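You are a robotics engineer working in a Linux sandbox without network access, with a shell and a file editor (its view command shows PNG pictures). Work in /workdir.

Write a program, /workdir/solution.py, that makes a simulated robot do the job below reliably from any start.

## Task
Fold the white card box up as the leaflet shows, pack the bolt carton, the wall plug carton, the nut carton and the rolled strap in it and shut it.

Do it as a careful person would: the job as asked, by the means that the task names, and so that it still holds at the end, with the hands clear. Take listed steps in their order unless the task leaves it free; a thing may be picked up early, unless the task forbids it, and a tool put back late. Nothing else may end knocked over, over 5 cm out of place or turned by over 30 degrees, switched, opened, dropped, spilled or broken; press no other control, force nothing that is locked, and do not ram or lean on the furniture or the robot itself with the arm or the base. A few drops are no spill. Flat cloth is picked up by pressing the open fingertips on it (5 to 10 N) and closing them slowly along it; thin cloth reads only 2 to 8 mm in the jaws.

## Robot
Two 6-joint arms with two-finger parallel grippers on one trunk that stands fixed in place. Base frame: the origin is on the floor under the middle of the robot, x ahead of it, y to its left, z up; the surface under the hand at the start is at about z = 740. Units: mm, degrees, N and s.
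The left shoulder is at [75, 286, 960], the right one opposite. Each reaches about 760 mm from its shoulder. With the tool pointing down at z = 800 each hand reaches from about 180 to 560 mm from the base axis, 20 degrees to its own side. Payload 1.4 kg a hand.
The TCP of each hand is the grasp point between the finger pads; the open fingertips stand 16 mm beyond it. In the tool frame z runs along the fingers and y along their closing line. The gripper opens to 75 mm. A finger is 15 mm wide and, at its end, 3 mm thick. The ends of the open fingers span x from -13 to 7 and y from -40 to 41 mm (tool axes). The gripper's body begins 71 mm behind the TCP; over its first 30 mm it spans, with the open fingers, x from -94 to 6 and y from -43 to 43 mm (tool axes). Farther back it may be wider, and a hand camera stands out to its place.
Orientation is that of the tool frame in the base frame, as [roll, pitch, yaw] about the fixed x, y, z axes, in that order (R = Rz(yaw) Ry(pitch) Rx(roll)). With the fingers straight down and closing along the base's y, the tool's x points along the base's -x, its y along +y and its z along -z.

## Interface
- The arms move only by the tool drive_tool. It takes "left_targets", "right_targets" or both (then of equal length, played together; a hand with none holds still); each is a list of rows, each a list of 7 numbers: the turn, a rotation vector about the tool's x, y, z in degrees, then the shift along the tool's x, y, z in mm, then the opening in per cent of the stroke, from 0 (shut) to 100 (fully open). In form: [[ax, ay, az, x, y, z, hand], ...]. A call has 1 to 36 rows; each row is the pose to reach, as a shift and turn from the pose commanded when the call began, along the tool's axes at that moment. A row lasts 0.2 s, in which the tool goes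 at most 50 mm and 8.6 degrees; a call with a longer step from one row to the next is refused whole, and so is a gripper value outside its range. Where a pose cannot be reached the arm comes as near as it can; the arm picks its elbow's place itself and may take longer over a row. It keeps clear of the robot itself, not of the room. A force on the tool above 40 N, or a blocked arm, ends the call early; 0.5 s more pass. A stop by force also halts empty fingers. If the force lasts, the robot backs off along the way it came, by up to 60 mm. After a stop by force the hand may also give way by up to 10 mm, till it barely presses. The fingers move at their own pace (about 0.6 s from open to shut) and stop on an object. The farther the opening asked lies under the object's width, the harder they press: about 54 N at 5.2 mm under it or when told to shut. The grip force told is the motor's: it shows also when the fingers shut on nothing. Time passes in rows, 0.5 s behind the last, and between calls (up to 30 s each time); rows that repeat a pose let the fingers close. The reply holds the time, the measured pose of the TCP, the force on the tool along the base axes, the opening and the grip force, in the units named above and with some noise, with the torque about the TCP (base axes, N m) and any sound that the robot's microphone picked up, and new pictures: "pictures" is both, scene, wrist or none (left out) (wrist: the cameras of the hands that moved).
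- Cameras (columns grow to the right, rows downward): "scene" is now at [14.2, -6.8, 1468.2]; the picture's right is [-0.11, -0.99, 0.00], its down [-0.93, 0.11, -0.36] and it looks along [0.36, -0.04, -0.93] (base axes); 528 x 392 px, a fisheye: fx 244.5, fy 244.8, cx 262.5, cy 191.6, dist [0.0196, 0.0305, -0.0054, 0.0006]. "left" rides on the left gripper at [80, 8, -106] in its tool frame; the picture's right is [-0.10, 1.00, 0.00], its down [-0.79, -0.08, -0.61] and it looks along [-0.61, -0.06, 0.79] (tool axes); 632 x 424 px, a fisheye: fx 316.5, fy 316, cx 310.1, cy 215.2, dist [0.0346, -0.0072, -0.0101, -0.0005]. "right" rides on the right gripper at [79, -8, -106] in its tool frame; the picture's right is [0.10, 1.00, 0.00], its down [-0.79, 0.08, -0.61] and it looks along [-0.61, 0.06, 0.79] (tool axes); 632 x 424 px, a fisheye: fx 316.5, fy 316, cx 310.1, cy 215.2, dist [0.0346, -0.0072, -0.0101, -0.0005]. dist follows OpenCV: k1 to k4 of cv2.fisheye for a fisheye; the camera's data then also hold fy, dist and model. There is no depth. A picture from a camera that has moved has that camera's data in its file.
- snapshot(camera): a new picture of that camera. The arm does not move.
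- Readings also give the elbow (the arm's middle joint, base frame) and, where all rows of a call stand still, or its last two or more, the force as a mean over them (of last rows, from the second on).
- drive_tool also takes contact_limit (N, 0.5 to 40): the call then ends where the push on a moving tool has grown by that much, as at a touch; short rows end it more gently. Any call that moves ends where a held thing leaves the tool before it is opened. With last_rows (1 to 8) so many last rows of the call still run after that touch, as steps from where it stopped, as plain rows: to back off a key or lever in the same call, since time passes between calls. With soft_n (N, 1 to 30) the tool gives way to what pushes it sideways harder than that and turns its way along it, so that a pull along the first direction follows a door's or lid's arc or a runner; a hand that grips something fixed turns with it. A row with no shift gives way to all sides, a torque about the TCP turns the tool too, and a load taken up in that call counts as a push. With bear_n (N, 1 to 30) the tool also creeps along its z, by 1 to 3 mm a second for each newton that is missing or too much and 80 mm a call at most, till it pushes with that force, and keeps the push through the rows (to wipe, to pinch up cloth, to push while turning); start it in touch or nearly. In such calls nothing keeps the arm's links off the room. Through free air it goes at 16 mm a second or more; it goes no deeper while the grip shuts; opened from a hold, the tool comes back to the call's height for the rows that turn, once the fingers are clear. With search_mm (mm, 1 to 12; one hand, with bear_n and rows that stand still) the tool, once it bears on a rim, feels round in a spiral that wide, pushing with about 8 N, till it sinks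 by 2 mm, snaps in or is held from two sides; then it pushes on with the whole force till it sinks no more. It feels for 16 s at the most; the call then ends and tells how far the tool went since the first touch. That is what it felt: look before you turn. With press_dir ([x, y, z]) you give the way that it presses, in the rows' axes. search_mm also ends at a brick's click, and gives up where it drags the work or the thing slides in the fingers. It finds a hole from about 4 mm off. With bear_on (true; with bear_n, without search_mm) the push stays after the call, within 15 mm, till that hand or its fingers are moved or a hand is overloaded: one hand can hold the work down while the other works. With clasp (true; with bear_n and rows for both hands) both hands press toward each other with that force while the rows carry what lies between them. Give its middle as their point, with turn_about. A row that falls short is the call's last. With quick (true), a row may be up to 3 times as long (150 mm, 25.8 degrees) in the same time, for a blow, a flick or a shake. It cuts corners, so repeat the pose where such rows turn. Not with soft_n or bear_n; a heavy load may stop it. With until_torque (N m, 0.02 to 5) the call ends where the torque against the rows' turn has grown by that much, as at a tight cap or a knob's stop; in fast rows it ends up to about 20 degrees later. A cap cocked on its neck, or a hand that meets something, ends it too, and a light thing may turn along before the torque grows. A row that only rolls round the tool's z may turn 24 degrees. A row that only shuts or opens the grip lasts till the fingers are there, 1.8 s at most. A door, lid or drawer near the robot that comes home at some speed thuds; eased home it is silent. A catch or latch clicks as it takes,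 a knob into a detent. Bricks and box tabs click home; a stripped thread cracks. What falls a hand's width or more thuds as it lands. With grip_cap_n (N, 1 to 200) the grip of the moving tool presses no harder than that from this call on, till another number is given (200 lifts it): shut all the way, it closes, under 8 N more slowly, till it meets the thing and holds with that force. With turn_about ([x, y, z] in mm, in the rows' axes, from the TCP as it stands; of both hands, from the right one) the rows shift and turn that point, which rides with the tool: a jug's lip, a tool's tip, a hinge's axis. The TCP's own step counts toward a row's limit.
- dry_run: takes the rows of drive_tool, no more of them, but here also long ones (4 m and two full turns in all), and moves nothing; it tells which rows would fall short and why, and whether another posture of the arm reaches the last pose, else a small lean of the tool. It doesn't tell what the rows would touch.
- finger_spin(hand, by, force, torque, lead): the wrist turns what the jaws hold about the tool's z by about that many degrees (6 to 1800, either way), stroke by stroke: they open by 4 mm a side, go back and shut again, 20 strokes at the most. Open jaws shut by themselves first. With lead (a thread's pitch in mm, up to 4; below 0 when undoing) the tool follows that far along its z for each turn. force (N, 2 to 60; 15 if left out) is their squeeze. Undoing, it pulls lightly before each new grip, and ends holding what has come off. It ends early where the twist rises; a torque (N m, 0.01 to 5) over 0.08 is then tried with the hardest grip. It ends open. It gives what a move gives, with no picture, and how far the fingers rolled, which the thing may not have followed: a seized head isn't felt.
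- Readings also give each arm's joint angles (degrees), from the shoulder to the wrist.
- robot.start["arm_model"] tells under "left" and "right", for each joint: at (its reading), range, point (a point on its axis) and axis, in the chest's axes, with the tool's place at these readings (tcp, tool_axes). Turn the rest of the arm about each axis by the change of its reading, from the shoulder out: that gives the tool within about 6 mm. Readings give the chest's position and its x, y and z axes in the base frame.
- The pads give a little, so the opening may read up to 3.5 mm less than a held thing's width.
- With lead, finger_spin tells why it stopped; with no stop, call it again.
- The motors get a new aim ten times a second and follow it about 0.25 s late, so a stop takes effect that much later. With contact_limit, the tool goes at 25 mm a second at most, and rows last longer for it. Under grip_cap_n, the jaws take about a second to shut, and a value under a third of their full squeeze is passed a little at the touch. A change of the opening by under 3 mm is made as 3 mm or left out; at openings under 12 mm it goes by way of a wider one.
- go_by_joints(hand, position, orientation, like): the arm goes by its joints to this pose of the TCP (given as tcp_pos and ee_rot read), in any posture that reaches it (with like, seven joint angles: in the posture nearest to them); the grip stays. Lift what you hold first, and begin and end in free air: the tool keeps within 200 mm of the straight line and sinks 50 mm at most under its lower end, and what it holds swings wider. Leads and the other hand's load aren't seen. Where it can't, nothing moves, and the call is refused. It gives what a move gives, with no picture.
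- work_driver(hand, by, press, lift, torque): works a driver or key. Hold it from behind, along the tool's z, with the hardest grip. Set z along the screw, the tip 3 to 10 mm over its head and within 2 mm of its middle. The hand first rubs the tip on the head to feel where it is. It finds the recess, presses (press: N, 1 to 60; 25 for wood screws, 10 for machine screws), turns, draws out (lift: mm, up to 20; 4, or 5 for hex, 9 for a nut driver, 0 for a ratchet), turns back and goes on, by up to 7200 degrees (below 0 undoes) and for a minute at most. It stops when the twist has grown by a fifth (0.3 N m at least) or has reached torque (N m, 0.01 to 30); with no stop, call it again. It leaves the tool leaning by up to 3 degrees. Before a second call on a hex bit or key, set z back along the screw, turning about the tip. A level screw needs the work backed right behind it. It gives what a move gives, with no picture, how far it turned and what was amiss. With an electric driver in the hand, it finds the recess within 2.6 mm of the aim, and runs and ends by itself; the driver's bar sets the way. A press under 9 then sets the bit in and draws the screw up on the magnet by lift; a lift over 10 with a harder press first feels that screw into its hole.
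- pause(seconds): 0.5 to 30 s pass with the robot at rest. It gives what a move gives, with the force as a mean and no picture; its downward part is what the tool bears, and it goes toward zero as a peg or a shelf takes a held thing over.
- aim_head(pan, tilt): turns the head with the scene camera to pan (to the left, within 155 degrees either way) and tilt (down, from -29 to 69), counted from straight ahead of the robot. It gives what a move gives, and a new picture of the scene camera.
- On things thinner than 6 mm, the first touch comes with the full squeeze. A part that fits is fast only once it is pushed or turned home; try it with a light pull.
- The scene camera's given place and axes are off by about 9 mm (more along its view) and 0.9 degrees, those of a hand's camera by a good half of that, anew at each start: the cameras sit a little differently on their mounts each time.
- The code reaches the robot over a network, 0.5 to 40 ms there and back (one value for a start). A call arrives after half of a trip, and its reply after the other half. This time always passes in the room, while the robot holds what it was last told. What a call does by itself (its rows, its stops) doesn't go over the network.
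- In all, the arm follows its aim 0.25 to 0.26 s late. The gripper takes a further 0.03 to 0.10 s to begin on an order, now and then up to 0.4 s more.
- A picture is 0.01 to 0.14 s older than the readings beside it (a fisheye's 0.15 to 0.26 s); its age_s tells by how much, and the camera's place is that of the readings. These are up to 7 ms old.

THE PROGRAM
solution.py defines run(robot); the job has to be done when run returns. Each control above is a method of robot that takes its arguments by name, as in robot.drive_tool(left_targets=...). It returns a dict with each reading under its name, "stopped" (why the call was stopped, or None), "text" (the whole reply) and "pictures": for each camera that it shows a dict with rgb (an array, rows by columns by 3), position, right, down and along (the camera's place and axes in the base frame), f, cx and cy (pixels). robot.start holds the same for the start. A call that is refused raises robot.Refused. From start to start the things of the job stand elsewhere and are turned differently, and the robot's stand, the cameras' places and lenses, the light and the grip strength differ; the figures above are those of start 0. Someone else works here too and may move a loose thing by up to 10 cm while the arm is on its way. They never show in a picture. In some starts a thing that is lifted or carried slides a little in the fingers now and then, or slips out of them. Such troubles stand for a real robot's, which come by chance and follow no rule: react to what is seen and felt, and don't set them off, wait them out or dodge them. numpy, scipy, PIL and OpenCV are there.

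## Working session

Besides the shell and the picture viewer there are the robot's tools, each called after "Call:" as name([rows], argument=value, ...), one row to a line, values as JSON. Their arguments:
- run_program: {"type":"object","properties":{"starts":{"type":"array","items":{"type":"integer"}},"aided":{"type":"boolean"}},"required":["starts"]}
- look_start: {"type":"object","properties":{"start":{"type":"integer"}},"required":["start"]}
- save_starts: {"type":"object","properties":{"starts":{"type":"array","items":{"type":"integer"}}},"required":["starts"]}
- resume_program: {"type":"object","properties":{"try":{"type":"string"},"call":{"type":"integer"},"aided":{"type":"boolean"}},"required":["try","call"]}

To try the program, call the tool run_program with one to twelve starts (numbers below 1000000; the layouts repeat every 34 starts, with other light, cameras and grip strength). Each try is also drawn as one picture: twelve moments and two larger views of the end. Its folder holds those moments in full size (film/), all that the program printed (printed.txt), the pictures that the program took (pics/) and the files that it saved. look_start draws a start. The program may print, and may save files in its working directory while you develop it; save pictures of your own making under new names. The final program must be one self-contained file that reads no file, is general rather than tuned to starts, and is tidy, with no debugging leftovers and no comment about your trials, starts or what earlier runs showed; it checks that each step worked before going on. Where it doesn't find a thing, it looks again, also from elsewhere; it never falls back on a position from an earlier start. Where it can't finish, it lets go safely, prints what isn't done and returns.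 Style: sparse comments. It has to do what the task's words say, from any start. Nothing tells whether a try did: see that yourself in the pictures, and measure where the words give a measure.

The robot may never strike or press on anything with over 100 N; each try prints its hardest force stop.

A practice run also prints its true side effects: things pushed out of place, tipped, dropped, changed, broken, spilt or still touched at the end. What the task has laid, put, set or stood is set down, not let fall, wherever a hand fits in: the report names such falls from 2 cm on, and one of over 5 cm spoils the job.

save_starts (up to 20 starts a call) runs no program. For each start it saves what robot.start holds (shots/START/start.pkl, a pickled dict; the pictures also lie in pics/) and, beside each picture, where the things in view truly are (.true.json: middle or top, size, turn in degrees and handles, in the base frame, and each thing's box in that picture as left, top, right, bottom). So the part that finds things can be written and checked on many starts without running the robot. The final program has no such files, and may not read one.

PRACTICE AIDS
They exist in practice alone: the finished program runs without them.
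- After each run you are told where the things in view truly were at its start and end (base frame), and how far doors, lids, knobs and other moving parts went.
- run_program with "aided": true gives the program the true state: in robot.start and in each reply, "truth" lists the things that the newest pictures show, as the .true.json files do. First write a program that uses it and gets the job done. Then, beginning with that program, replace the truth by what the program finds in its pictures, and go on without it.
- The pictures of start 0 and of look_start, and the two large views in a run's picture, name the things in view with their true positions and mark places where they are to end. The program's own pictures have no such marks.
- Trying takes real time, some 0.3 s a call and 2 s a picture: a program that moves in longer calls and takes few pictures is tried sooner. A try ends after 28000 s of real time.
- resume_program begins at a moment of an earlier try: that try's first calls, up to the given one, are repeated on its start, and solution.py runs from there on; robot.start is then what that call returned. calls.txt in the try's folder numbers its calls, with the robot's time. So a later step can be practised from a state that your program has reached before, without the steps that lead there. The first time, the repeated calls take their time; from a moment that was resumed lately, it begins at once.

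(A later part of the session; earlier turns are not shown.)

```bash
cd /workdir && cat src/d_sight.py
```

```text
NAMES = list(PANELS)
PARENT = np.array([NAMES.index(PANELS[name][0] or name) for name in NAMES])
SLOTS = [np.array([(s * 38, -72), (s * 38, -67), (s * 74, -67), (s * 74, -72)][::s], float) for s in (1, -1)]
CORNER = np.array([-170, -200])


def label_map():
    """Which panel each square millimetre of the flat blank belongs to, -1 for none."""
    labels = np.full((530, 341), -1, np.int32)
    for k, name in enumerate(NAMES):
        cv2.fillPoly(labels, [np.int32((PANELS[name][3] - CORNER) * 16)], k, shift=4)
    return labels


LABELS = label_map()


def label_at(p):
    i = np.clip(np.nan_to_num(p[..., :2] - CORNER).round(), 0, [340, 529]).astype(int)
    return LABELS[i[..., 1], i[..., 0]]


def make_edges(length=16):
    """Short pieces of the blank's cut edges and creases."""
    rows = []
    for k, name in enumerate(NAMES):
        parent, at, axis, outline = PANELS[name]
        for ring in [outline] + SLOTS * (parent is None):
            for a, b in zip(ring, np.roll(ring, -1, 0)):
                size = np.linalg.norm(b - a)
                if size < 9:
                    continue
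                t, n = (b - a) / size, int(np.ceil(size / length))
                out = np.array([t[1], -t[0]])
                for s in (np.arange(n) + 0.5) / n:
                    p = a + t * (1.5 + s * (size - 3))
                    other = label_at(p + 1.6 * out) if ring is outline else -1
                    if other < 0 or NAMES[other] == parent:
                        rows.append([k, other >= 0, *p, CARD / 2, *(t * (size - 3) / n / 2), 0, *out, 0])
    rows = np.array(rows)
    return rows[:, 0].astype(int), rows[:, 1] > 0, rows[:, 2:5], rows[:, 5:8], rows[:, 8:]


EDGE_PANEL, EDGE_CREASE, EDGE_AT, EDGE_HALF, EDGE_OUT = make_edges()


def carried_by(name):
    return [name] + [n for k in NAMES if PANELS[k][0] == name for n in carried_by(k)]


EDGE_ON = {name: np.isin(EDGE_PANEL, [NAMES.index(n) for n in carried_by(name)]) for name in NAMES}


def first_card(eye, points, poses, *skip):
    """The first panel along each ray from the eye through the points (-1 for none), and how far off it is."""
    rays = points - eye
    rays /= np.linalg.norm(rays, axis=1)[:, None]
    first, nearest = np.full(len(points), -1), np.full(len(points), np.inf)
    for k, T in enumerate(poses):
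        e, d = (eye - T[:3, 3]) @ T[:3, :3], rays @ T[:3, :3]
        t = (CARD / 2 - e[2]) / (d[:, 2] + 1e-9)
        hit = (t > 0) & (t < nearest) & (label_at(e + t[:, None] * d) == k)
        for panels in skip:
            hit &= panels != k
        first[hit], nearest[hit] = k, t[hit]
    return first, nearest


def tucked_away(angles):
    """Marks the panels that lie out of sight between or behind others."""
    names = []
    if angles['wall'] > 75 and angles['top'] + angles['inner'] > 160:
        names += ['near front ear', 'far front ear']
    if angles['back'] > 75 and angles['lid'] > 80:
        names += ['near wing', 'far wing', 'near back ear', 'far back ear', 'flap', 'inner']
    return np.isin(NAMES, names)


def sample(image, uv, outside):
    return map_coordinates(image, [uv[..., 1], uv[..., 0]], order=1, cval=outside)


RIM = 1.09
FAINT = 0.045
NEUTRAL = 0.35
# Logarithms of red over green and of blue over green, counted from white.
COLOURS = {'card': (0, 0), 'board': (-0.22, -0.1), 'wood': (0.2, -0.38), 'chipboard': (0.36, -0.85),
           'bolt carton': (-0.38, 0.45), 'wall plug carton': (0.15, -1.2), 'nut carton': (0.85, -0.12),
           'rolled strap': (0.68, -1.0)}


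class View(Camera):
    """A picture made ready for finding the card's edges in it."""

    def __init__(self, pic, arm):
        super().__init__(pic)
        self.arm, self.name, self.read = arm, arm.h if arm else 'scene', self.T
        self.grey = cv2.GaussianBlur(self.rgb[..., 2].astype(np.float32), (0, 0), 0.7) + 12
        level = np.log(cv2.GaussianBlur(self.rgb.astype(np.float32), (0, 0), 0.8) + 6)
        self.hue, self.warmth = level[..., [0, 2]] - level[..., 1:2], level[..., 0] - level[..., 2]
        if arm:
            self.on_tool, self.bare = inv(read_pose(arm.job.now, arm.h)) @ self.T, arm.joints - arm.zero

    def mask(self, balls):
        """Notes where the robot hides the view."""
        hidden = np.zeros(self.grey.shape, np.uint8)
        q = apply(inv(self.T), balls[:, :3])
        far = np.linalg.norm(q, axis=1)
        keep = (far > np.maximum(1.1 * balls[:, 3], 60)) & (q[:, 2] > 0.15 * far)
        for (u, v), r in zip(self.pixel(q[keep]), np.arcsin(balls[keep, 3] / far[keep]) * self.f[0]):
            cv2.circle(hidden, (int(u), int(v)), int(1.1 * r + 2), 1, -1)
        rgb = self.rgb.astype(int)
        dark = (rgb.max(2) < 0.42 * np.percentile(rgb.max(2), 92)) & (rgb[..., 0] < 1.3 * rgb[..., 2] + 6)
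        dark = cv2.dilate(cv2.morphologyEx(dark.astype(np.uint8), cv2.MORPH_OPEN, np.ones((7, 7))), np.ones((5, 5)))
        near = cv2.dilate(hidden, np.ones((31, 31)))
        v, u = np.indices(hidden.shape)
        rim = np.hypot(u - self.c[0], v - self.c[1]) > RIM * self.f[0]
        self.hidden = (hidden | (dark & near) | rim).astype(np.float32)

    def edges(self, frame, angles):
        """The pieces of edge that should show: index, place, pixel, half length and normal in pixels, and
        whether it is known that the normal points to the darker side."""
        poses, eye = np.array(list(unfold(frame, angles).values())), self.T[:3, 3]
        bend = np.array([angles.get(n, 0) for n in NAMES])[EDGE_PANEL]
        i = np.flatnonzero((~EDGE_CREASE | (bend > 30)) & ~tucked_away(angles)[EDGE_PANEL])
        own, crease = EDGE_PANEL[i], EDGE_CREASE[i]
        joined = np.where(crease, PARENT[own], own)
        p, half, out = (np.einsum('nij,nj->ni', poses[own, :3, :3], x[i]) for x in (EDGE_AT, EDGE_HALF, EDGE_OUT))
        p += poses[own, :3, 3]
        far = np.linalg.norm(eye - p, axis=1)
        across = np.cross(half, eye - p)
        across *= (np.sign((across * out).sum(1)) / (np.linalg.norm(across, axis=1) + 1e-9))[:, None]
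        beyond = first_card(eye, p + across * (3 + far / 150)[:, None], poses)[0]
        # Faces are the brighter the more they look upward, and a cut edge is dark.
        side = np.sign(((eye - poses[:, :3, 3]) * poses[:, :3, 2]).sum(1))
        face = poses[:, :3, 2] * side[:, None]
        lighter = np.where(beyond < 0, 1, face[own, 2] - face[beyond, 2])
        cut = ~crease & ((out * (eye - p)).sum(1) > 0.25 * far)
        sure, sign = cut | (np.abs(lighter) > 0.45), np.where(lighter < -0.45, -1, 1)
        corner = (face[own] + face[joined]) / np.maximum(1 + (face[own] * face[joined]).sum(1), 0.5)[:, None]
        p = p + CARD / 2 * np.where((side[own] == side[joined])[:, None], corner * np.where(cut, sign, 1)[:, None], across)
        clear = first_card(eye, p, poses, own, joined)[1] > far - 3
        uv = self.project(p)
        t = self.project(p + half) - uv
        size = np.linalg.norm(t, axis=1)
        normal = t[:, ::-1] * [1, -1] / (size[:, None] + 1e-9)
        normal *= (sign * np.sign(((self.project(p + across) - uv) * normal).sum(1)))[:, None]
        ok = clear & (sure | ~crease) & (size > 0.8) & (sample(self.hidden, uv, 1) < 0.5)
        return [x[ok] for x in (i, p, uv, t, normal, sure)]

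    def contrast(self, uv, t, normal, sure, reach):
        """Offsets along the normals and the step in brightness at each; NaN where it is hidden."""
        s = np.arange(-reach - 1, reach + 1.01, 0.5)
        q = uv[:, None, None] + s[:, None, None] * normal[:, None, None] + np.linspace(-1, 1, 7)[:, None] * t[:, None, None]
        level, warmth = (sample(image, q, 1).mean(2) for image in (self.grey, self.warmth))
        step = (level[:, :-4] - level[:, 4:]) / np.maximum(level[:, :-4], level[:, 4:])
        step = np.where(sure[:, None], np.maximum(step + 0.6 * (warmth[:, 4:] - warmth[:, :-4]), -0.35 * step), np.abs(step))
        hidden = sample(self.hidden, q[:, :, ::3], 1).max(2) > 0.1
        return s[2:-2], np.where(hidden[:, :-4] | hidden[:, 4:], np.nan, step)

    def support(self, t, sure, step):
        """What each step in brightness tells for an edge there, or against it."""
        worth = np.minimum(np.linalg.norm(t, axis=1) / 5, 1) * np.where(sure, 1, 0.4)
        return np.nan_to_num(np.clip(step / np.where(sure, 0.28, 0.18)[:, None], 0, 1) - NEUTRAL) * worth[:, None]

    def whitest(self):
        """Hue of the palest things in view."""
        blue, usable = self.rgb[..., 2], (self.hidden == 0) & (self.rgb.max(2) < 250)
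        return np.median(self.hue[usable & (blue >= np.percentile(blue[usable], 95))], 0)

    def likeness(self, name):
        """1 where the picture has that thing's colour, -1 where it has another, 0 where it is hidden."""
        gaps = {k: np.linalg.norm(self.hue - self.white - np.float32(c), axis=2) for k, c in COLOURS.items()}
        own = gaps.pop(name)
        like = np.clip((np.min(list(gaps.values()), 0) - own) / 0.12, -1, 1)
        like[self.rgb.max(2) < (0.4 if name == 'card' else 0.12) * np.percentile(self.rgb.max(2), 95)] = -1
        if name in ITEMS:
            like = cv2.morphologyEx(like, cv2.MORPH_CLOSE, np.ones((7, 7) if self.arm else (3, 3)))
        return (like * (1 - self.hidden)).astype(np.float32)

    def match(self, like, shape, at, reach, cell, yaws, rim):
        """Best place for a shape (sets of points, each a convex piece) on the level plane through `at`:
        gives its score, from -1 to 1, and its pose."""
        eye = self.T[:3, 3]
        z = at[2] + min(ITEM_HEIGHT, np.median(np.vstack(shape)[:, 2]))

        def shadow(p):
            return (eye + (p - eye) * (z - eye[2]) / np.minimum(p[:, 2:] - eye[2], -20) - at)[:, :2] / cell
        shadows = [[shadow(apply(pose(at, rz(yaw)), piece)) for piece in shape] for yaw in yaws]
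        m, n = int(max(np.abs(np.vstack(s)).max() for s in shadows) + rim / cell) + 2, int(reach / cell)
        x, y = np.meshgrid(*[np.arange(-m - n, m + n + 1) * cell] * 2)
        flat = sample(like, self.project(np.stack([at[0] + x, at[1] + y, z + 0 * x], -1)), 0)
        best = -1, None
        for yaw, pieces in zip(yaws, shadows):
            inside = np.zeros((2 * m + 1,) * 2, np.float32)
            for piece in pieces:
                cv2.fillConvexPoly(inside, cv2.convexHull(np.int32((piece + m) * 16)), 1, shift=4)
            around = cv2.dilate(inside, cv2.getStructuringElement(cv2.MORPH_ELLIPSE, (2 * int(rim / cell) + 1,) * 2)) - inside
            scores = cv2.matchTemplate(flat, (inside / inside.sum() - around / around.sum()) / 2, cv2.TM_CCORR)
            _, score, _, (i, j) = cv2.minMaxLoc(scores)
            if score > best[0]:
                best = score, pose(at + [(i - n) * cell, (j - n) * cell, 0], rz(yaw))
        return best

    def find(self, name, shape, at, reach, cell, yaws, rim):
        """A coarse match, then a fine one."""
        like = self.likeness(name)
        _, T = self.match(like, shape, np.asarray(at, float), reach, cell, yaws, rim)
        near = yaw_of(T) + np.linspace(-1, 1, 9) * (yaws[1] - yaws[0]) if len(yaws) > 1 else yaws
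        return self.match(like, shape, T[:3, 3], 8 * cell, cell / 2.5, near, rim)

    def share(self, name, points):
        """How much of what shows at the points has that thing's colour."""
        like = sample(self.likeness(name), self.project(points), 0)
        return (like > 0).sum() / max((like != 0).sum(), 1)

    def fingertip(self, guess):
        """Pixel of the dark fingertip's end near the guess, or None."""
        u, v = np.int32(guess) - [24, 26]
        window = cv2.resize(self.rgb[v:v + 56, u:u + 48].max(2).astype(np.float32), None, fx=4, fy=4,
                            interpolation=cv2.INTER_CUBIC)
        dark, light = np.percentile(window, [5, 60])
        _, labels, stats, _ = cv2.connectedComponentsWithStats((window < (dark + light) / 2).astype(np.uint8))
        if light < 2.5 * dark or len(stats) < 2:
            return None
        k = 1 + stats[1:, 4].argmax()
        top = stats[k, 1]
        columns = np.flatnonzero(labels[min(top + 12, 223)] == k)
        if top > 4 and 27 <= len(columns) <= 40:
            return np.array([u + columns.mean() / 4 - 0.375, v + top / 4 - 0.5])


SLACK = np.array([0.1, 0.13, 0.16, 0.4, 0.4, 0.4])
PIVOT = np.array([0, -78.0, 0])


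class Belief:
    """Where the box is, how it is folded, and how far off the arms' readings and the cameras' mounts are."""

    def __init__(self):
        spreads = {'box': [1, 1, 1], 'tilt': [0.05], 'bench': [3], 'scene mount': [5, 5, 7, 0.7, 0.7, 0.7]}
        for h in HANDS:
            spreads.update({h + ' zero': [1, 1, 1, 1.8, 1.8, 2.5], h + ' slack': SLACK,
                            h + ' mount': [3, 3, 4, 0.4, 0.4, 0.4]})
        spreads.update({name: [0.3] for name in NAMES[1:]})
        ends = np.cumsum([len(s) for s in spreads.values()])
        self.index = {k: np.arange(e - len(s), e) for (k, s), e in zip(spreads.items(), ends)}
        self.x = np.zeros(ends[-1])
        self.P = np.diag(np.concatenate(list(spreads.values())) ** 2.0)
        self['bench'] = 740

    def __getitem__(self, key):
        x = self.x[self.index[key]]
        return x if len(x) > 1 else x[0]

    def __setitem__(self, key, value):
        self.x[self.index[key]] = value

    def copy(self):
        twin = Belief()
        twin.x, twin.P = self.x.copy(), self.P.copy()
        return twin

    def reset(self, key, value, spread):
        i = self.index[key]
        self.x[i], self.P[i], self.P[:, i] = value, 0, 0
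        self.P[i, i] = np.square(spread)

    def loosen(self, key, spread, keep=1.0):
        i = self.index[key]
        self.x[i] *= keep
        self.P[i] *= keep
        self.P[:, i] *= keep
        self.P[i, i] += np.square(spread)

    @property
    def footing(self):
        x, y, yaw = self['box']
        return pose([x, y, self['bench']], rz(yaw))

    @property
    def frame(self):
        return self.footing @ turn(PIVOT, ACROSS, self['tilt'])

    @property
    def angles(self):
        return {name: self[name] for name in NAMES[1:]}

    def aim_view(self, view):
        """Puts the view's camera where it is believed to be. Gives the motions that its unknowns stand for."""
        T, moves, h = view.read, [], view.name
        if view.arm:
            tool, pts, axes = view.arm.chain.fk(view.bare + self[h + ' zero'] + self[h + ' slack'])
            T = tool @ view.on_tool
            moves = [(i, p, a) for k in (' zero', ' slack') for i, p, a in zip(self.index[h + k], pts, axes)]
        view.T = T = T @ pose(self[h + ' mount'][:3], rot(self[h + ' mount'][3:]))
        return moves + list(zip(self.index[h + ' mount'], [None] * 3 + [T[:3, 3]] * 3, [*T[:3, :3].T] * 2))

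    def slopes(self, view, moves, p, normal, i=None):
        """How far each point moves along its normal in the picture with each unknown."""
        uv = view.project(p)
        g = np.stack([((view.project(p + 0.1 * e) - uv) * normal).sum(1) * 10 for e in np.eye(3)], 1)

        def slope(at, axis):
            return g @ axis if at is None else np.radians((np.cross(axis, p - at) * g).sum(1))
        J = np.zeros((len(p), len(self.x)))
        for k, at, axis in moves:
            J[:, k] = -slope(at, axis)
        if i is not None:
            F = self.footing
            J[:, self.index['box']] = np.c_[g[:, :2], slope(F[:3, 3], UP)]
            J[:, self.index['tilt'][0]] = slope(apply(F, PIVOT), F[:3, 0])
            J[:, self.index['bench']] = g[:, 2:]
            for name, T in list(unfold(self.frame, self.angles).items())[1:]:
                _, at, axis, _ = PANELS[name]
                J[:, self.index[name][0]] = EDGE_ON[name][i] * slope(apply(T, at), T[:3, :3] @ axis)
        return J

    def fit_fingers(self, view):
        """Learns where a hand's camera sits from the tips of its open fingers."""
        for side in (-1, 1):
            moves = self.aim_view(view)[-6:]
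            mount = self[view.name + ' mount']
            p = apply(view.T @ inv(view.on_tool @ pose(mount[:3], rot(mount[3:]))), [[6.5, side * 40, 16]] * 2)
            guess = view.project(p[0])
            seen = view.fingertip(guess)
            if seen is not None:
                J = self.slopes(view, moves, p, np.eye(2))
                weight = np.linalg.inv(J @ self.P @ J.T + 0.8 * np.eye(2))
                if (seen - guess) @ weight @ (seen - guess) < 16:
                    gain = self.P @ J.T @ weight
                    self.x, self.P = self.x + gain @ (seen - guess), self.P - gain @ J @ self.P

    def measure(self, views, reach):
        """For all pieces of edge in view: slopes, offsets, steps in brightness, support and distance."""
        parts = []
        for view in views:
            moves = self.aim_view(view)
            i, p, uv, t, normal, sure = view.edges(self.frame, self.angles)
            s, step = view.contrast(uv, t, normal, sure, reach)
            parts.append((self.slopes(view, moves, p, normal, i), np.nan_to_num(step), view.support(t, sure, step),
                          np.linalg.norm(p - view.T[:3, 3], axis=1)))
        return s, *(np.concatenate(x) for x in zip(*parts))

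    def fit(self, views):
        """Fits the model's edges to the pictures: a random search first, then least squares.
        Gives the support found and the share of the edges that showed."""
        x0, weight, random = self.x.copy(), np.linalg.inv(self.P), np.random.default_rng(0)
        P, reach = self.P, np.inf
        while reach > 9:
            J = self.measure(views, 1)[1]
            if len(J) < 6:
                self.x = x0
                return 0.0, 0.0
            reach = int(np.clip(3 * np.percentile(np.sqrt(((J @ P) * J).sum(1)), 85), 4, min(90, reach / 2)))
            s, J, _, support, _ = self.measure(views, reach)
            best, widths = np.zeros((1, len(x0))), np.maximum(reach / np.array([4, 8, 14]), 1.2)
            for width in widths:
                d = np.arange(-int(3 * width), int(3 * width) + 1)[None] / 2
                table = grey_dilation(support, structure=-0.35 * (d / width) ** 2)
                table[:, [0, -1]] = 0
                draws = random.normal(size=(2400, len(x0))) @ np.linalg.cholesky(P).T
                dx = np.vstack([best, np.resize(best, draws.shape) + draws * random.uniform(0.3, 1.3, (2400, 1))])
                k = np.clip((dx @ J.T - s[0]) * 2 + 0.5, 0, len(s) - 1).astype(int)
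                off = self.x - x0 + dx
                score = table[np.arange(len(J)), k].sum(1) - 0.5 * ((off @ weight) * off).sum(1) * 0.35
                best, P = dx[np.argsort(-score)[:12]], self.narrowed(weight, J, width)
            self.x, P = self.x + best[0], self.narrowed(weight, J, 1.5 * widths[-1])
        for reach in (5, 3, 2.5):
            s, J, step, support, far = self.measure(views, np.ceil(reach))
            peak = (step >= np.roll(step, 1, 1)) & (step >= np.roll(step, -1, 1)) & (step > FAINT)
            peak[:, [0, -1]] = False
            k = (peak * np.sqrt(np.clip(step, 0, 0.5)) * np.maximum(0, 1 - 0.6 * (s / reach) ** 2)).argmax(1)
            n = np.flatnonzero(k > 0)
            a, b, c = (step[n, k[n] + d] for d in (-1, 0, 1))
            J, miss = J[n], s[k[n]] + 0.25 * (a - c) / (a - 2 * b + c - 1e-9)
            noise = np.hypot(reach / 4, 200 / far[n]) * np.clip(0.15 / b, 1, 2)
            dx = np.zeros(len(x0))
            for soft in (9, 3, 1.5, 1):
                w = 1 / (noise ** 2 + (miss - J @ dx) ** 2 / soft)
                P = np.linalg.inv(weight + (J.T * w) @ J)
                dx = P @ (J.T @ (w * miss) - weight @ (self.x - x0))
            self.x = self.x + dx
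        self.P = (P + P.T) / 2
        total, share = self.judge(views)
        return total - 0.17 * (self.x - x0) @ weight @ (self.x - x0), share

    @staticmethod
    def narrowed(weight, J, width):
        P = np.linalg.inv(weight + J.T @ J * 4 / (len(J) * width ** 2))
        return (P + P.T) / 2

    def judge(self, views):
        total, most = 0.0, 1e-9
        for view in views:
            self.aim_view(view)
            _, _, uv, t, normal, sure = view.edges(self.frame, self.angles)
            step = view.contrast(uv, t, normal, sure, 1.5)[1]
            total += view.support(t, sure, step).max(1).sum()
            most += view.support(t, sure, step * 0 + 1).max(1).sum()
        return total, total / most
```

```bash
cd /workdir && sed -n 1,400p src/f_steps.py
```

```text
# Getting ready

def find_edge(view, bench):
    """Where the bench's front edge lies: walking toward the robot, the wood ends there."""
    x, y = np.meshgrid(np.arange(560, 100, -4.0), np.arange(-450, 600, 10.0), indexing='ij')
    wood = (sample(view.likeness('wood'), view.project(np.stack([x, y, bench + 0 * x], -1)), 0) > 0).mean(1)
    gone = np.flatnonzero((wood < 0.3 * np.maximum.accumulate(wood)) & (x[:, 0] < 440))
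    return x[gone[0], 0] + 18 if len(gone) else 400


def survey(job):
    """Finds the blank, the board with the fittings and the bench's edge."""
    for arm in job.arms:
        job.park(arm)
    for pan, tilt in ((0, 60), (25, 66), (-25, 66), (0, 45)):
        job.call('aim_head', pan=pan, tilt=tilt)
        job.wait(0.5)
        view, belief = job.view('scene'), job.belief.copy()
        belief['box'] = 430, 150, 0
        job.search(belief, view, 300, np.arange(-180, 180, 6))
        belief.loosen('box', [15, 15, 1])
        if belief.fit([view])[1] > 0.5:
            job.belief = belief
            return take_stock(job)
    raise Failed('the flat box is nowhere to be seen')


def take_stock(job):
    view, bench = job.view('scene'), job.belief['bench']
    score, board = view.find('board', [BOARD], [480, -120, bench + BOARD_HEIGHT], 330, 6, np.arange(0, 180, 6), 18)
    if score < 0.25:
        raise Failed('the board with the fittings is nowhere to be seen')
    job.board, job.edge = board, find_edge(view, bench)
    for name in ITEMS:
        job.spot(name, view, job.board[:3, 3], 150)


def calibrate(job, arm, poses):
    """Looks at the blank from several sides, to learn the errors of the arm's readings and of its camera."""
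    for p, lean, heading, camera in poses:
        T = job.at(p, aim(lean, heading, camera))
        if ease(arm, [T]) > 0:
            job.travel(arm, T, STROKE)
            job.belief.fit_fingers(job.view(arm.h))
            job.look(arm.h, stray=0.2)


def ease(arm, path):
    """Least margin that the arm has along a path."""
    q, worst = arm.solve(path[0]), 99
    for T in path:
        if q is None:
            return -99
        q, miss = arm.chain.ik(T, q)
        worst = min(worst, (q - arm.chain.lo).min(), (arm.chain.hi - q).min(), q[2] - 35, 99 - 99 * miss,
                    plate_gap(arm_beads(arm.chain, q, 40)) - 6)
    return worst


def outward(job, arm, p):
    """Heading from the shoulder to a point, in the box's frame, and how far that is."""
    way = p[:2] - arm.chain.point[0, :2]
    return azimuth(way) - yaw_of(job.frame), np.linalg.norm(way)


def hold(job, arm, p, R, force, opening=0):
    """Presses the fingertips on the flat card."""
    job.approach(arm, lambda: job.at([*p, 20], R), opening)
    arm.move([job.at([*p, CARD], R)] * 3, force=np.outer([0.1, 0.5, 1], -force * UP), step=8)


def clear_of_board(job, outlines, x, y, yaw):
    """The first place from y on where the outlines, given in the box's frame, lie clear of the board."""
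    points = np.vstack([np.linspace(o[:, :2], np.roll(o[:, :2], 1, 0), 12).reshape(-1, 2) for o in outlines])
    while outline_distance(apply(job.board, BOARD)[:, :2], points @ rz(yaw)[:2, :2].T + [x, y]).min() < 20:
        y += 4
    return x, y, yaw


def drag_blank(job, within=10):
    """Slides the blank to where both arms can work on it."""
    left = job.left
    room = [p[3] for p in PANELS.values()] + [rectangle(70, 40) + [-20, -185, 0]]
    goal = pose([*clear_of_board(job, room, np.clip(395, job.edge + 45, job.edge + 160), 245, 0)[:2], job.belief['bench']])

    def there():
        return np.linalg.norm(job.frame[:2, 3] - goal[:2, 3]) < within and abs(yaw_of(job.frame)) < 0.3 * within

    def drag(attempt):
        heading, far = outward(job, left, job.frame[:3, 3])
        hold(job, left, [0, 0], aim(np.interp(far, [400, 560], [0, 28]), heading / 2, 180 + heading / 2), 14, STROKE)
        T = goal @ inv(job.frame) @ left.goal
        left.move([left.goal, T], force=5.6 * unit(T[:3, 3] - left.goal[:3, 3]) - 14 * UP, step=14, still=1)
        job.belief.reset('box', [*goal[:2, 3], 0], [9, 9, 4])
        left.move(T, force=-14 * UP)
        left.lift(90)

    def check():
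        job.look('left', 'scene')
        return there()
    if not there():
        job.park(job.right)
        job.insist('the box could not be brought within reach', left, drag, check, 5)


def prepare(job):
    heading, _ = outward(job, job.left, job.frame[:3, 3])
    calibrate(job, job.left, [((-50, 40, 160), 10, heading, 180), ((-60, 40, 80), 10, heading, 120),
                              ((-40, 80, 80), 35, heading, 200), ((-40, 120, 90), 20, heading - 40, 250)])
    drag_blank(job)
    calibrate(job, job.left, [((100, 0, 70), 8, 180, 90), ((0, 30, 70), 35, -90, 180), ((-90, 0, 70), 8, 0, 90),
                              ((0, 170, 80), 45, -30, 240)])
    job.park(job.left)
    calibrate(job, job.right, [((-30, -170, 160), 20, 70, 180), ((-60, -130, 70), 40, 20, 180),
                               ((-60, -150, 70), 25, 55, 250), ((-30, -110, 80), 50, 75, 165),
                               ((-70, -150, 70), 16, 90, 180)])
    job.park(job.right)
    job.look('scene', stray=0.2)
    take_stock(job)
    drag_blank(job, 14)


# The sides and their ears

def radial(s, angle):
    return np.array([s * np.cos(np.radians(angle)), 0, np.sin(np.radians(angle))])


def lower_tip(R):
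    """The open fingertip that is nearer to the bench."""
    return np.array([0, -np.sign(R[2, 1]) * STROKE / 2, 16])


def catch(job, arm, edge, inward, R, push, attempt):
    """Sets a finger pad on the bench beside a flat panel. Gives the plan that presses it to the panel's edge and
    starts to rise, so that friction takes the edge along."""
    tip, depth = lower_tip(R), (-3.5, -5.5, -2, -7)[attempt % 4]
    beside = np.r_[(edge - 6 * inward)[:2], 0]
    job.approach(arm, lambda: job.at(beside + 16 * UP, R, tip), STROKE)
    arm.move(job.at(beside + depth * UP, R, tip), step=9, point=tip, still=1)
    heights = [depth, depth, *np.arange(depth, 1, 0.8), 2, 4, 6]
    return [(job.at([*edge[:2], z], R, tip), STROKE, min(1, 0.5 + 0.5 * i) * push * job.along(inward))
            for i, z in enumerate(heights)]


def lift_side(job, arm, s, hinge, R, attempt, push=12):
    out, tip = s * ACROSS, lower_tip(R)

    def at(angle, clear=0):
        return job.at(hinge + 53 * radial(s, angle) - 4 * UP + clear * out, R, tip)
    plan = catch(job, arm, hinge + 53 * out, -out, R, push, attempt)
    plan += [(at(t), STROKE, job.along(push * (t - 85) / 75 * radial(s, t / 2) + 2 * radial(s, t + 90))) for t in range(14, 51, 6)]
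    arm.play(plan, step=8, point=tip, still=2)
    clear = job.at(hinge + 53 * radial(s, 28) + 16 * out + 40 * UP, aim(-s * 5, 180, 90), tip)
    arm.move([at(40, 3), at(28, 8), at(28, 16), clear], point=tip, still=2)


def bend_side(job, arm, s, hinge, R, start, most=150):
    """Pushes a raised side over, well past upright, since it springs back."""
    out = s * ACROSS
    low = min(16, 53 * np.sin(np.radians(start)))

    def opening(angle):
        return np.interp(angle, [70, 120], [STROKE, 25])

    def tip(angle):
        return np.array([0, np.sign(R[:, 1] @ out) * opening(angle) / 2, 16])

    def at(angle, shift=0):
        at_edge = 53 * radial(s, angle) - R[:, 2] * low / R[2, 2]
        on_face = 37 * radial(s, angle) + 1.5 * radial(s, angle - 90)
        return job.at(hinge + at_edge + np.clip((angle - 65) / 20, 0, 1) * (on_face - at_edge) + shift, R, tip(angle))

    def force(angle):
        return job.along(-3 * np.clip((80 - angle) / 55, 0, 1) * radial(s, angle / 2)
                         + np.interp(angle, [25, 50, 135, 150], [0, 3, 3, 6]) * radial(s, angle + 90))
    job.travel(arm, at(start, 9 * out + (low + 8) * UP), opening(start))
    angles = np.r_[np.linspace(start, 136, int((136 - start) / 7) + 2), np.linspace(138, most, 7)]
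    arm.play([(at(start, 9 * out), opening(start), np.zeros(3))] + [(at(t), opening(t), force(t)) for t in angles],
             step=9, point=tip(most), still=2)
    job.wait(5)
    arm.play([(at(t), opening(t), np.zeros(3)) for t in (120, 100, 80, 74)], step=35, still=1)
    arm.move(pose(60 * UP) @ arm.goal, still=2)


def fold_sides(job):
    left = job.left
    hold(job, job.right, [-5, -57], aim(54, 77, 170), 22)
    for s, name in ((-1, 'near side'), (1, 'far side')):
        R, hinge = aim(8, 90 + 90 * s, 90), np.array([s * 101.5, 5 + 5 * s, CARD / 2])

        def act(attempt):
            if job.angles[name] < 14:
                lift_side(job, left, s, hinge, R, attempt)
            else:
                bend_side(job, left, s, hinge, R, job.angles[name], 150 + attempt)

        def check():
            job.look('left', unknown={name: (0, 90)})
            return job.angles[name] > 76
        job.insist(f'the {name} is not folded up', left, act, check, 8)
    job.travel(left, job.at([100, 90, 110], aim(0, 0, 120)), 36)
    job.right.lift(20)


def fold_ear(job, arm, s, t, side, ear, most=152):
    x, z = s * t * ALONG, -s * ACROSS
    grasp = place([s * 134, t * (106 if s < 0 else 118), CARD / 2], np.array([x, np.cross(z, x), z]).T)

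    def at(angle, back=0, upright=None):
        angles = {side: upright or (job.angles[side] + 87) / 2, ear: angle}
        return unfold(job.frame, angles)[ear] @ grasp @ pose([0, 0, -back])
    job.approach(arm, lambda: at(job.angles[ear], 32), 36, loose={side: 2, ear: 2})
    start = job.angles[ear]
    arm.move(at(start), still=1)
    arm.grip(0)
    arm.move([pose(-1.5 * UP) @ at(a, 0, 86) for a in np.linspace(start, most, 29)], still=2)
    job.wait(4)
    arm.move([at(a) for a in np.linspace(most, 88, 10)])
    arm.grip(30)
    arm.move(at(88, 45), still=2)


def fold_ears(job):
    left = job.left
    hold(job, job.right, [10, -174], aim(48, 75, 165), 22)
    for s, end in ((1, 'far'), (-1, 'near')):
        for t, which in ((1, 'back'), (-1, 'front')):
            side, ear = f'{end} side', f'{end} {which} ear'

            def check():
                job.look('left', unknown={ear: (0, 90)}, loose={side: 3})
                return job.angles[ear] > 78
            job.insist(f'the {ear} is not folded in', left, lambda _: fold_ear(job, left, s, t, side, ear), check)
    job.right.lift(20)


# The double front wall

FRONT = -15  # where along the wall the right hand works


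def on_front(wall, top, inner, r, panel='inner'):
    """Point on the outer face of the wall or the inner wall, r from that panel's crease."""
    return apply(unfold(np.eye(4), dict(wall=wall, top=top, inner=inner))[panel], PANELS[panel][1] * [0, 1, 0] - r * ALONG)


def lift_front(job, arm, attempt, push=10, rise=77):
    R = aim(16, 90, 180)
    tip = lower_tip(R)

    def at(height, clear=0):
        v = -187.5 + 1.25 * (111 - np.sqrt(111 ** 2 - height ** 2)) - clear
        return job.at([-20, v, height], aim(16 + 8 * height / rise, 90, 180), tip)
    plan = catch(job, arm, np.array([-20, -187.5, 0]), ALONG, R, push, attempt)
    plan += [(at(h), STROKE, job.along([0, push * (1 - 0.6 * h / rise), 1.5 * h / rise])) for h in range(14, rise + 1, 7)]
    arm.play(plan, step=9, point=tip, still=5)
    arm.move([at(0.7 * rise, 8), at(0.5 * rise, 25), at(0.6 * rise, 30)], point=tip, still=2)


def crease_top(job, arm, pin):
    """Bends the inner wall up while the other hand pins the outer wall."""
    plan = []
    for angle in np.linspace(28, 104, 12):
        lean = np.interp(angle, [30, 70], [46, 52])
        p = on_front(0, angle - 8, 8, 51) + 12 * rx(-max(angle, 104 - lean)) @ ALONG + FRONT * ACROSS
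        force = np.interp(angle, [28, 53], [1, 3.5]) * rx(-angle) @ UP + ALONG
        plan.append((job.at(p, rx(lean) @ aim(0, 0, 180), [0, 3, 16]), 0, job.along(force)))
    under = plan[0][0]
    job.travel(arm, pose(job.along([0, -25, 12])) @ under, 0)
    arm.move([pose(job.along([0, -12, 0])) @ under, under], step=14, still=1)
    R = aim(35, -90, 180)
    pin.lift(20)
    pin.move([job.at([-22, -40, 35], R), job.at([-22, -105, 28], R)])
    pin.move([job.at([-22, -107, CARD], R)] * 3, force=np.outer([0.1, 0.5, 1], -18 * UP), step=6)
    try:
        arm.play(plan, still=1)
        job.wait(3)
        arm.play([(T, 0, np.zeros(3)) for T, _, _ in plan[:0:-2]])
        arm.move(pose(job.along([0, -35, 15])) @ arm.goal)
    finally:
        pin.move([pin.goal, job.at([-22, -100, 25], R), job.at([-20, -40, 35], R)])


def roll_plan(job, wall, top, inner):
    """Closed fingers raise the wall; then they open, one bears on the wall and the other curls the inner wall over."""
    plan = []

    def add(p, lean, gap, corner, push, down):
        R = rx(lean) @ aim(42 * np.clip((52 - lean) / 35, 0, 1) * (gap > 0), 0, 180)
        tip = [5 * np.clip((52 - lean) / 10, 0, 1) * (gap > 0), gap / 2 + corner, 16]
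        plan.append((job.at(p + FRONT * ACROSS, R, tip), gap, job.along([0, push, -down])))
    for angle in np.linspace(wall, 86, 11):
        lean, force = np.interp(angle, [30, 70], [48, 52]), np.interp(angle, [wall, max(wall + 9, 45)], [1, 3.5])
        p, down = on_front(angle, 0, 0, 52.9, 'wall'), rx(-max(angle, 104 - lean)) @ ALONG
        p = p + down * min(9, (p[2] - 2.5) / -down[2], 3 + (angle - wall) / 7 + wall / 3)
        add(p, lean, 0, 3, force * np.sin(np.radians(angle)) + 2, -force * np.cos(np.radians(angle)) * (angle > wall))
    add(on_front(85, 0, 0, 52, 'wall'), 52, 8, 3, 2, 0)
    # wall, top, inner, place on the inner wall, push, press
    keys = np.array([(84, top, inner, -4, 2, 0), (82, top + 9, inner + 3, 14, 2, 1), (82, top + 16, inner + 6, 32, 2, 2),
                     (82, 85, max(16, inner + 8), 35, 2, 3), (86, 88, max(46, inner + 12), 36, 2, 4),
                     (90, 82, 78, 37, 2, 3), (90, 88, 92, 37, 1, 1)], float)
    for j, (a, b) in enumerate(zip(keys, keys[1:])):
        n = int(max(np.abs(b - a)[:3].max(), (b - a)[:3].sum(), (b - a)[3] * 1.3) / 7) + 1
        for t in np.arange(j > 0, n + 1) / n:
            wall, top, inner, r, push, down = a + t * (b - a)
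            p, behind = on_front(wall, top, inner, r), on_front(wall, 0, 0, 42, 'wall')
            lean = np.clip(np.degrees(np.arctan2(*(p - behind)[:0:-1])), 2, 52)
            corner = np.interp(wall + top + inner + lean, [170, 190], [3, 0])
            gap = (p - (behind if lean > 2.1 else on_front(wall, 0, 0, 52.9, 'wall'))) @ rx(lean) @ ALONG - corner
            add(p, lean, gap, corner, push, down)
    return plan


def seat_tabs(arm, squeeze):
    """Slides lightly pinching fingers down the double wall, which draws the tabs into their slots."""
    try:
        arm.grip(3, 5, squeeze)
        arm.move(pose(-11 * UP) @ arm.goal, force=-squeeze * UP, step=2, still=3)
        arm.move(pose(2 * UP) @ arm.goal)
    finally:
        arm.grip(30, 4, FULL_SQUEEZE)


def roll_front(job, arm):
    plan = roll_plan(job, *(max(job.angles[name], 0) for name in ('wall', 'top', 'inner')))
    job.travel(arm, pose(job.along([0, -40, 12])) @ plan[0][0], 0)
    arm.move(pose(job.along([0, -12, 0])) @ plan[0][0])
    # The fingers stay a little open until they are down, or they would seize the wall too high.
    slack = [max(0, 24 - gap) * (k > len(plan) - 6) for k, (_, gap, _) in enumerate(plan)]
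    arm.play([(pose(job.along(s / 2 * ALONG)) @ T, gap + s, F) for (T, gap, F), s in zip(plan, slack)], still=3)
    # The tabs scrape on the floor; lifting the pinched wall lets them slide to their slots.
    for rise in (3, 6, 9, 12):
        arm.move(pose(rise * UP) @ plan[-1][0], 6, still=2)
        if arm.gap < 12:
            break
    seat_tabs(arm, 7)
    arm.move([arm.goal @ pose([0, 0, -30]), pose(35 * UP) @ arm.goal @ pose([0, 0, -30])], still=2)


def press_tabs(job, arm, attempt):
    if attempt:
        take_wall(job, arm, (0, -45, 45)[attempt % 3], 0)
        seat_tabs(arm, 5 + 2 * attempt)
        arm.lift(60)
    R = aim(0, 0, 90)
    job.approach(arm, lambda: job.at([0, -73, 80], R), STROKE, loose={'wall': 2, 'top': 8, 'inner': 8})
    for force in (2, 8, 14, 22):
        arm.move([job.at([0, -73, 57], R)] * 2, force=-force * UP, step=8, still=3)
    arm.lift(50)


def fold_front(job):
    left, right = job.arms
    sides = {'near side': 3, 'far side': 3}

    def pin_floor():
        if not left.busy:
            hold(job, left, [-15, 22], aim(22, -90, 180), 20)

    def start(attempt):
        pin_floor()
        if job.angles['wall'] < 9 and job.angles['top'] < 30:
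            lift_front(job, right, attempt)
        else:
            crease_top(job, right, left)

    def started():
        job.look('right', unknown={'wall': (0, 28), 'top': (0, 60)}, loose={'inner': 2})
        return job.angles['top'] > 35

    def roll(attempt):
        pin_floor()
        roll_front(job, right)

    def rolled():
        sprung = {'wall': (10, 55), 'top': (50, 50), 'inner': (0, 60)}
        job.belief['wall'] = 89
        job.travel(right, job.at([-40, -130, 130], aim(25, 70, 190)), 60)
        job.look('right', unknown=[{'wall': (89, 89), 'top': (72, 72), 'inner': (106, 106)}, sprung], loose=sides)
        return job.angles['top'] + job.angles['inner'] > 160

    def locked():
        home = job.clicks >= clicks + 2
        for name, angle in (('wall', 89.5), ('top', 88), ('inner', 91.5)) * home:
            job.belief.reset(name, angle, 0.5)
        job.look('left', stray=2)
        return home
    job.travel(right, job.at([-20, -200, 70], aim(16, 90, 180)), STROKE)
    job.insist('the front wall is not folded up', right, start, started, 8)
    clicks = job.clicks
    job.insist('the inner wall is not rolled over', right, roll, rolled)
    job.park(right)
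    left.lift(20)
    job.insist('the tabs have not clicked home', left, lambda attempt: press_tabs(job, left, attempt), locked)


# Back wall and lid
```

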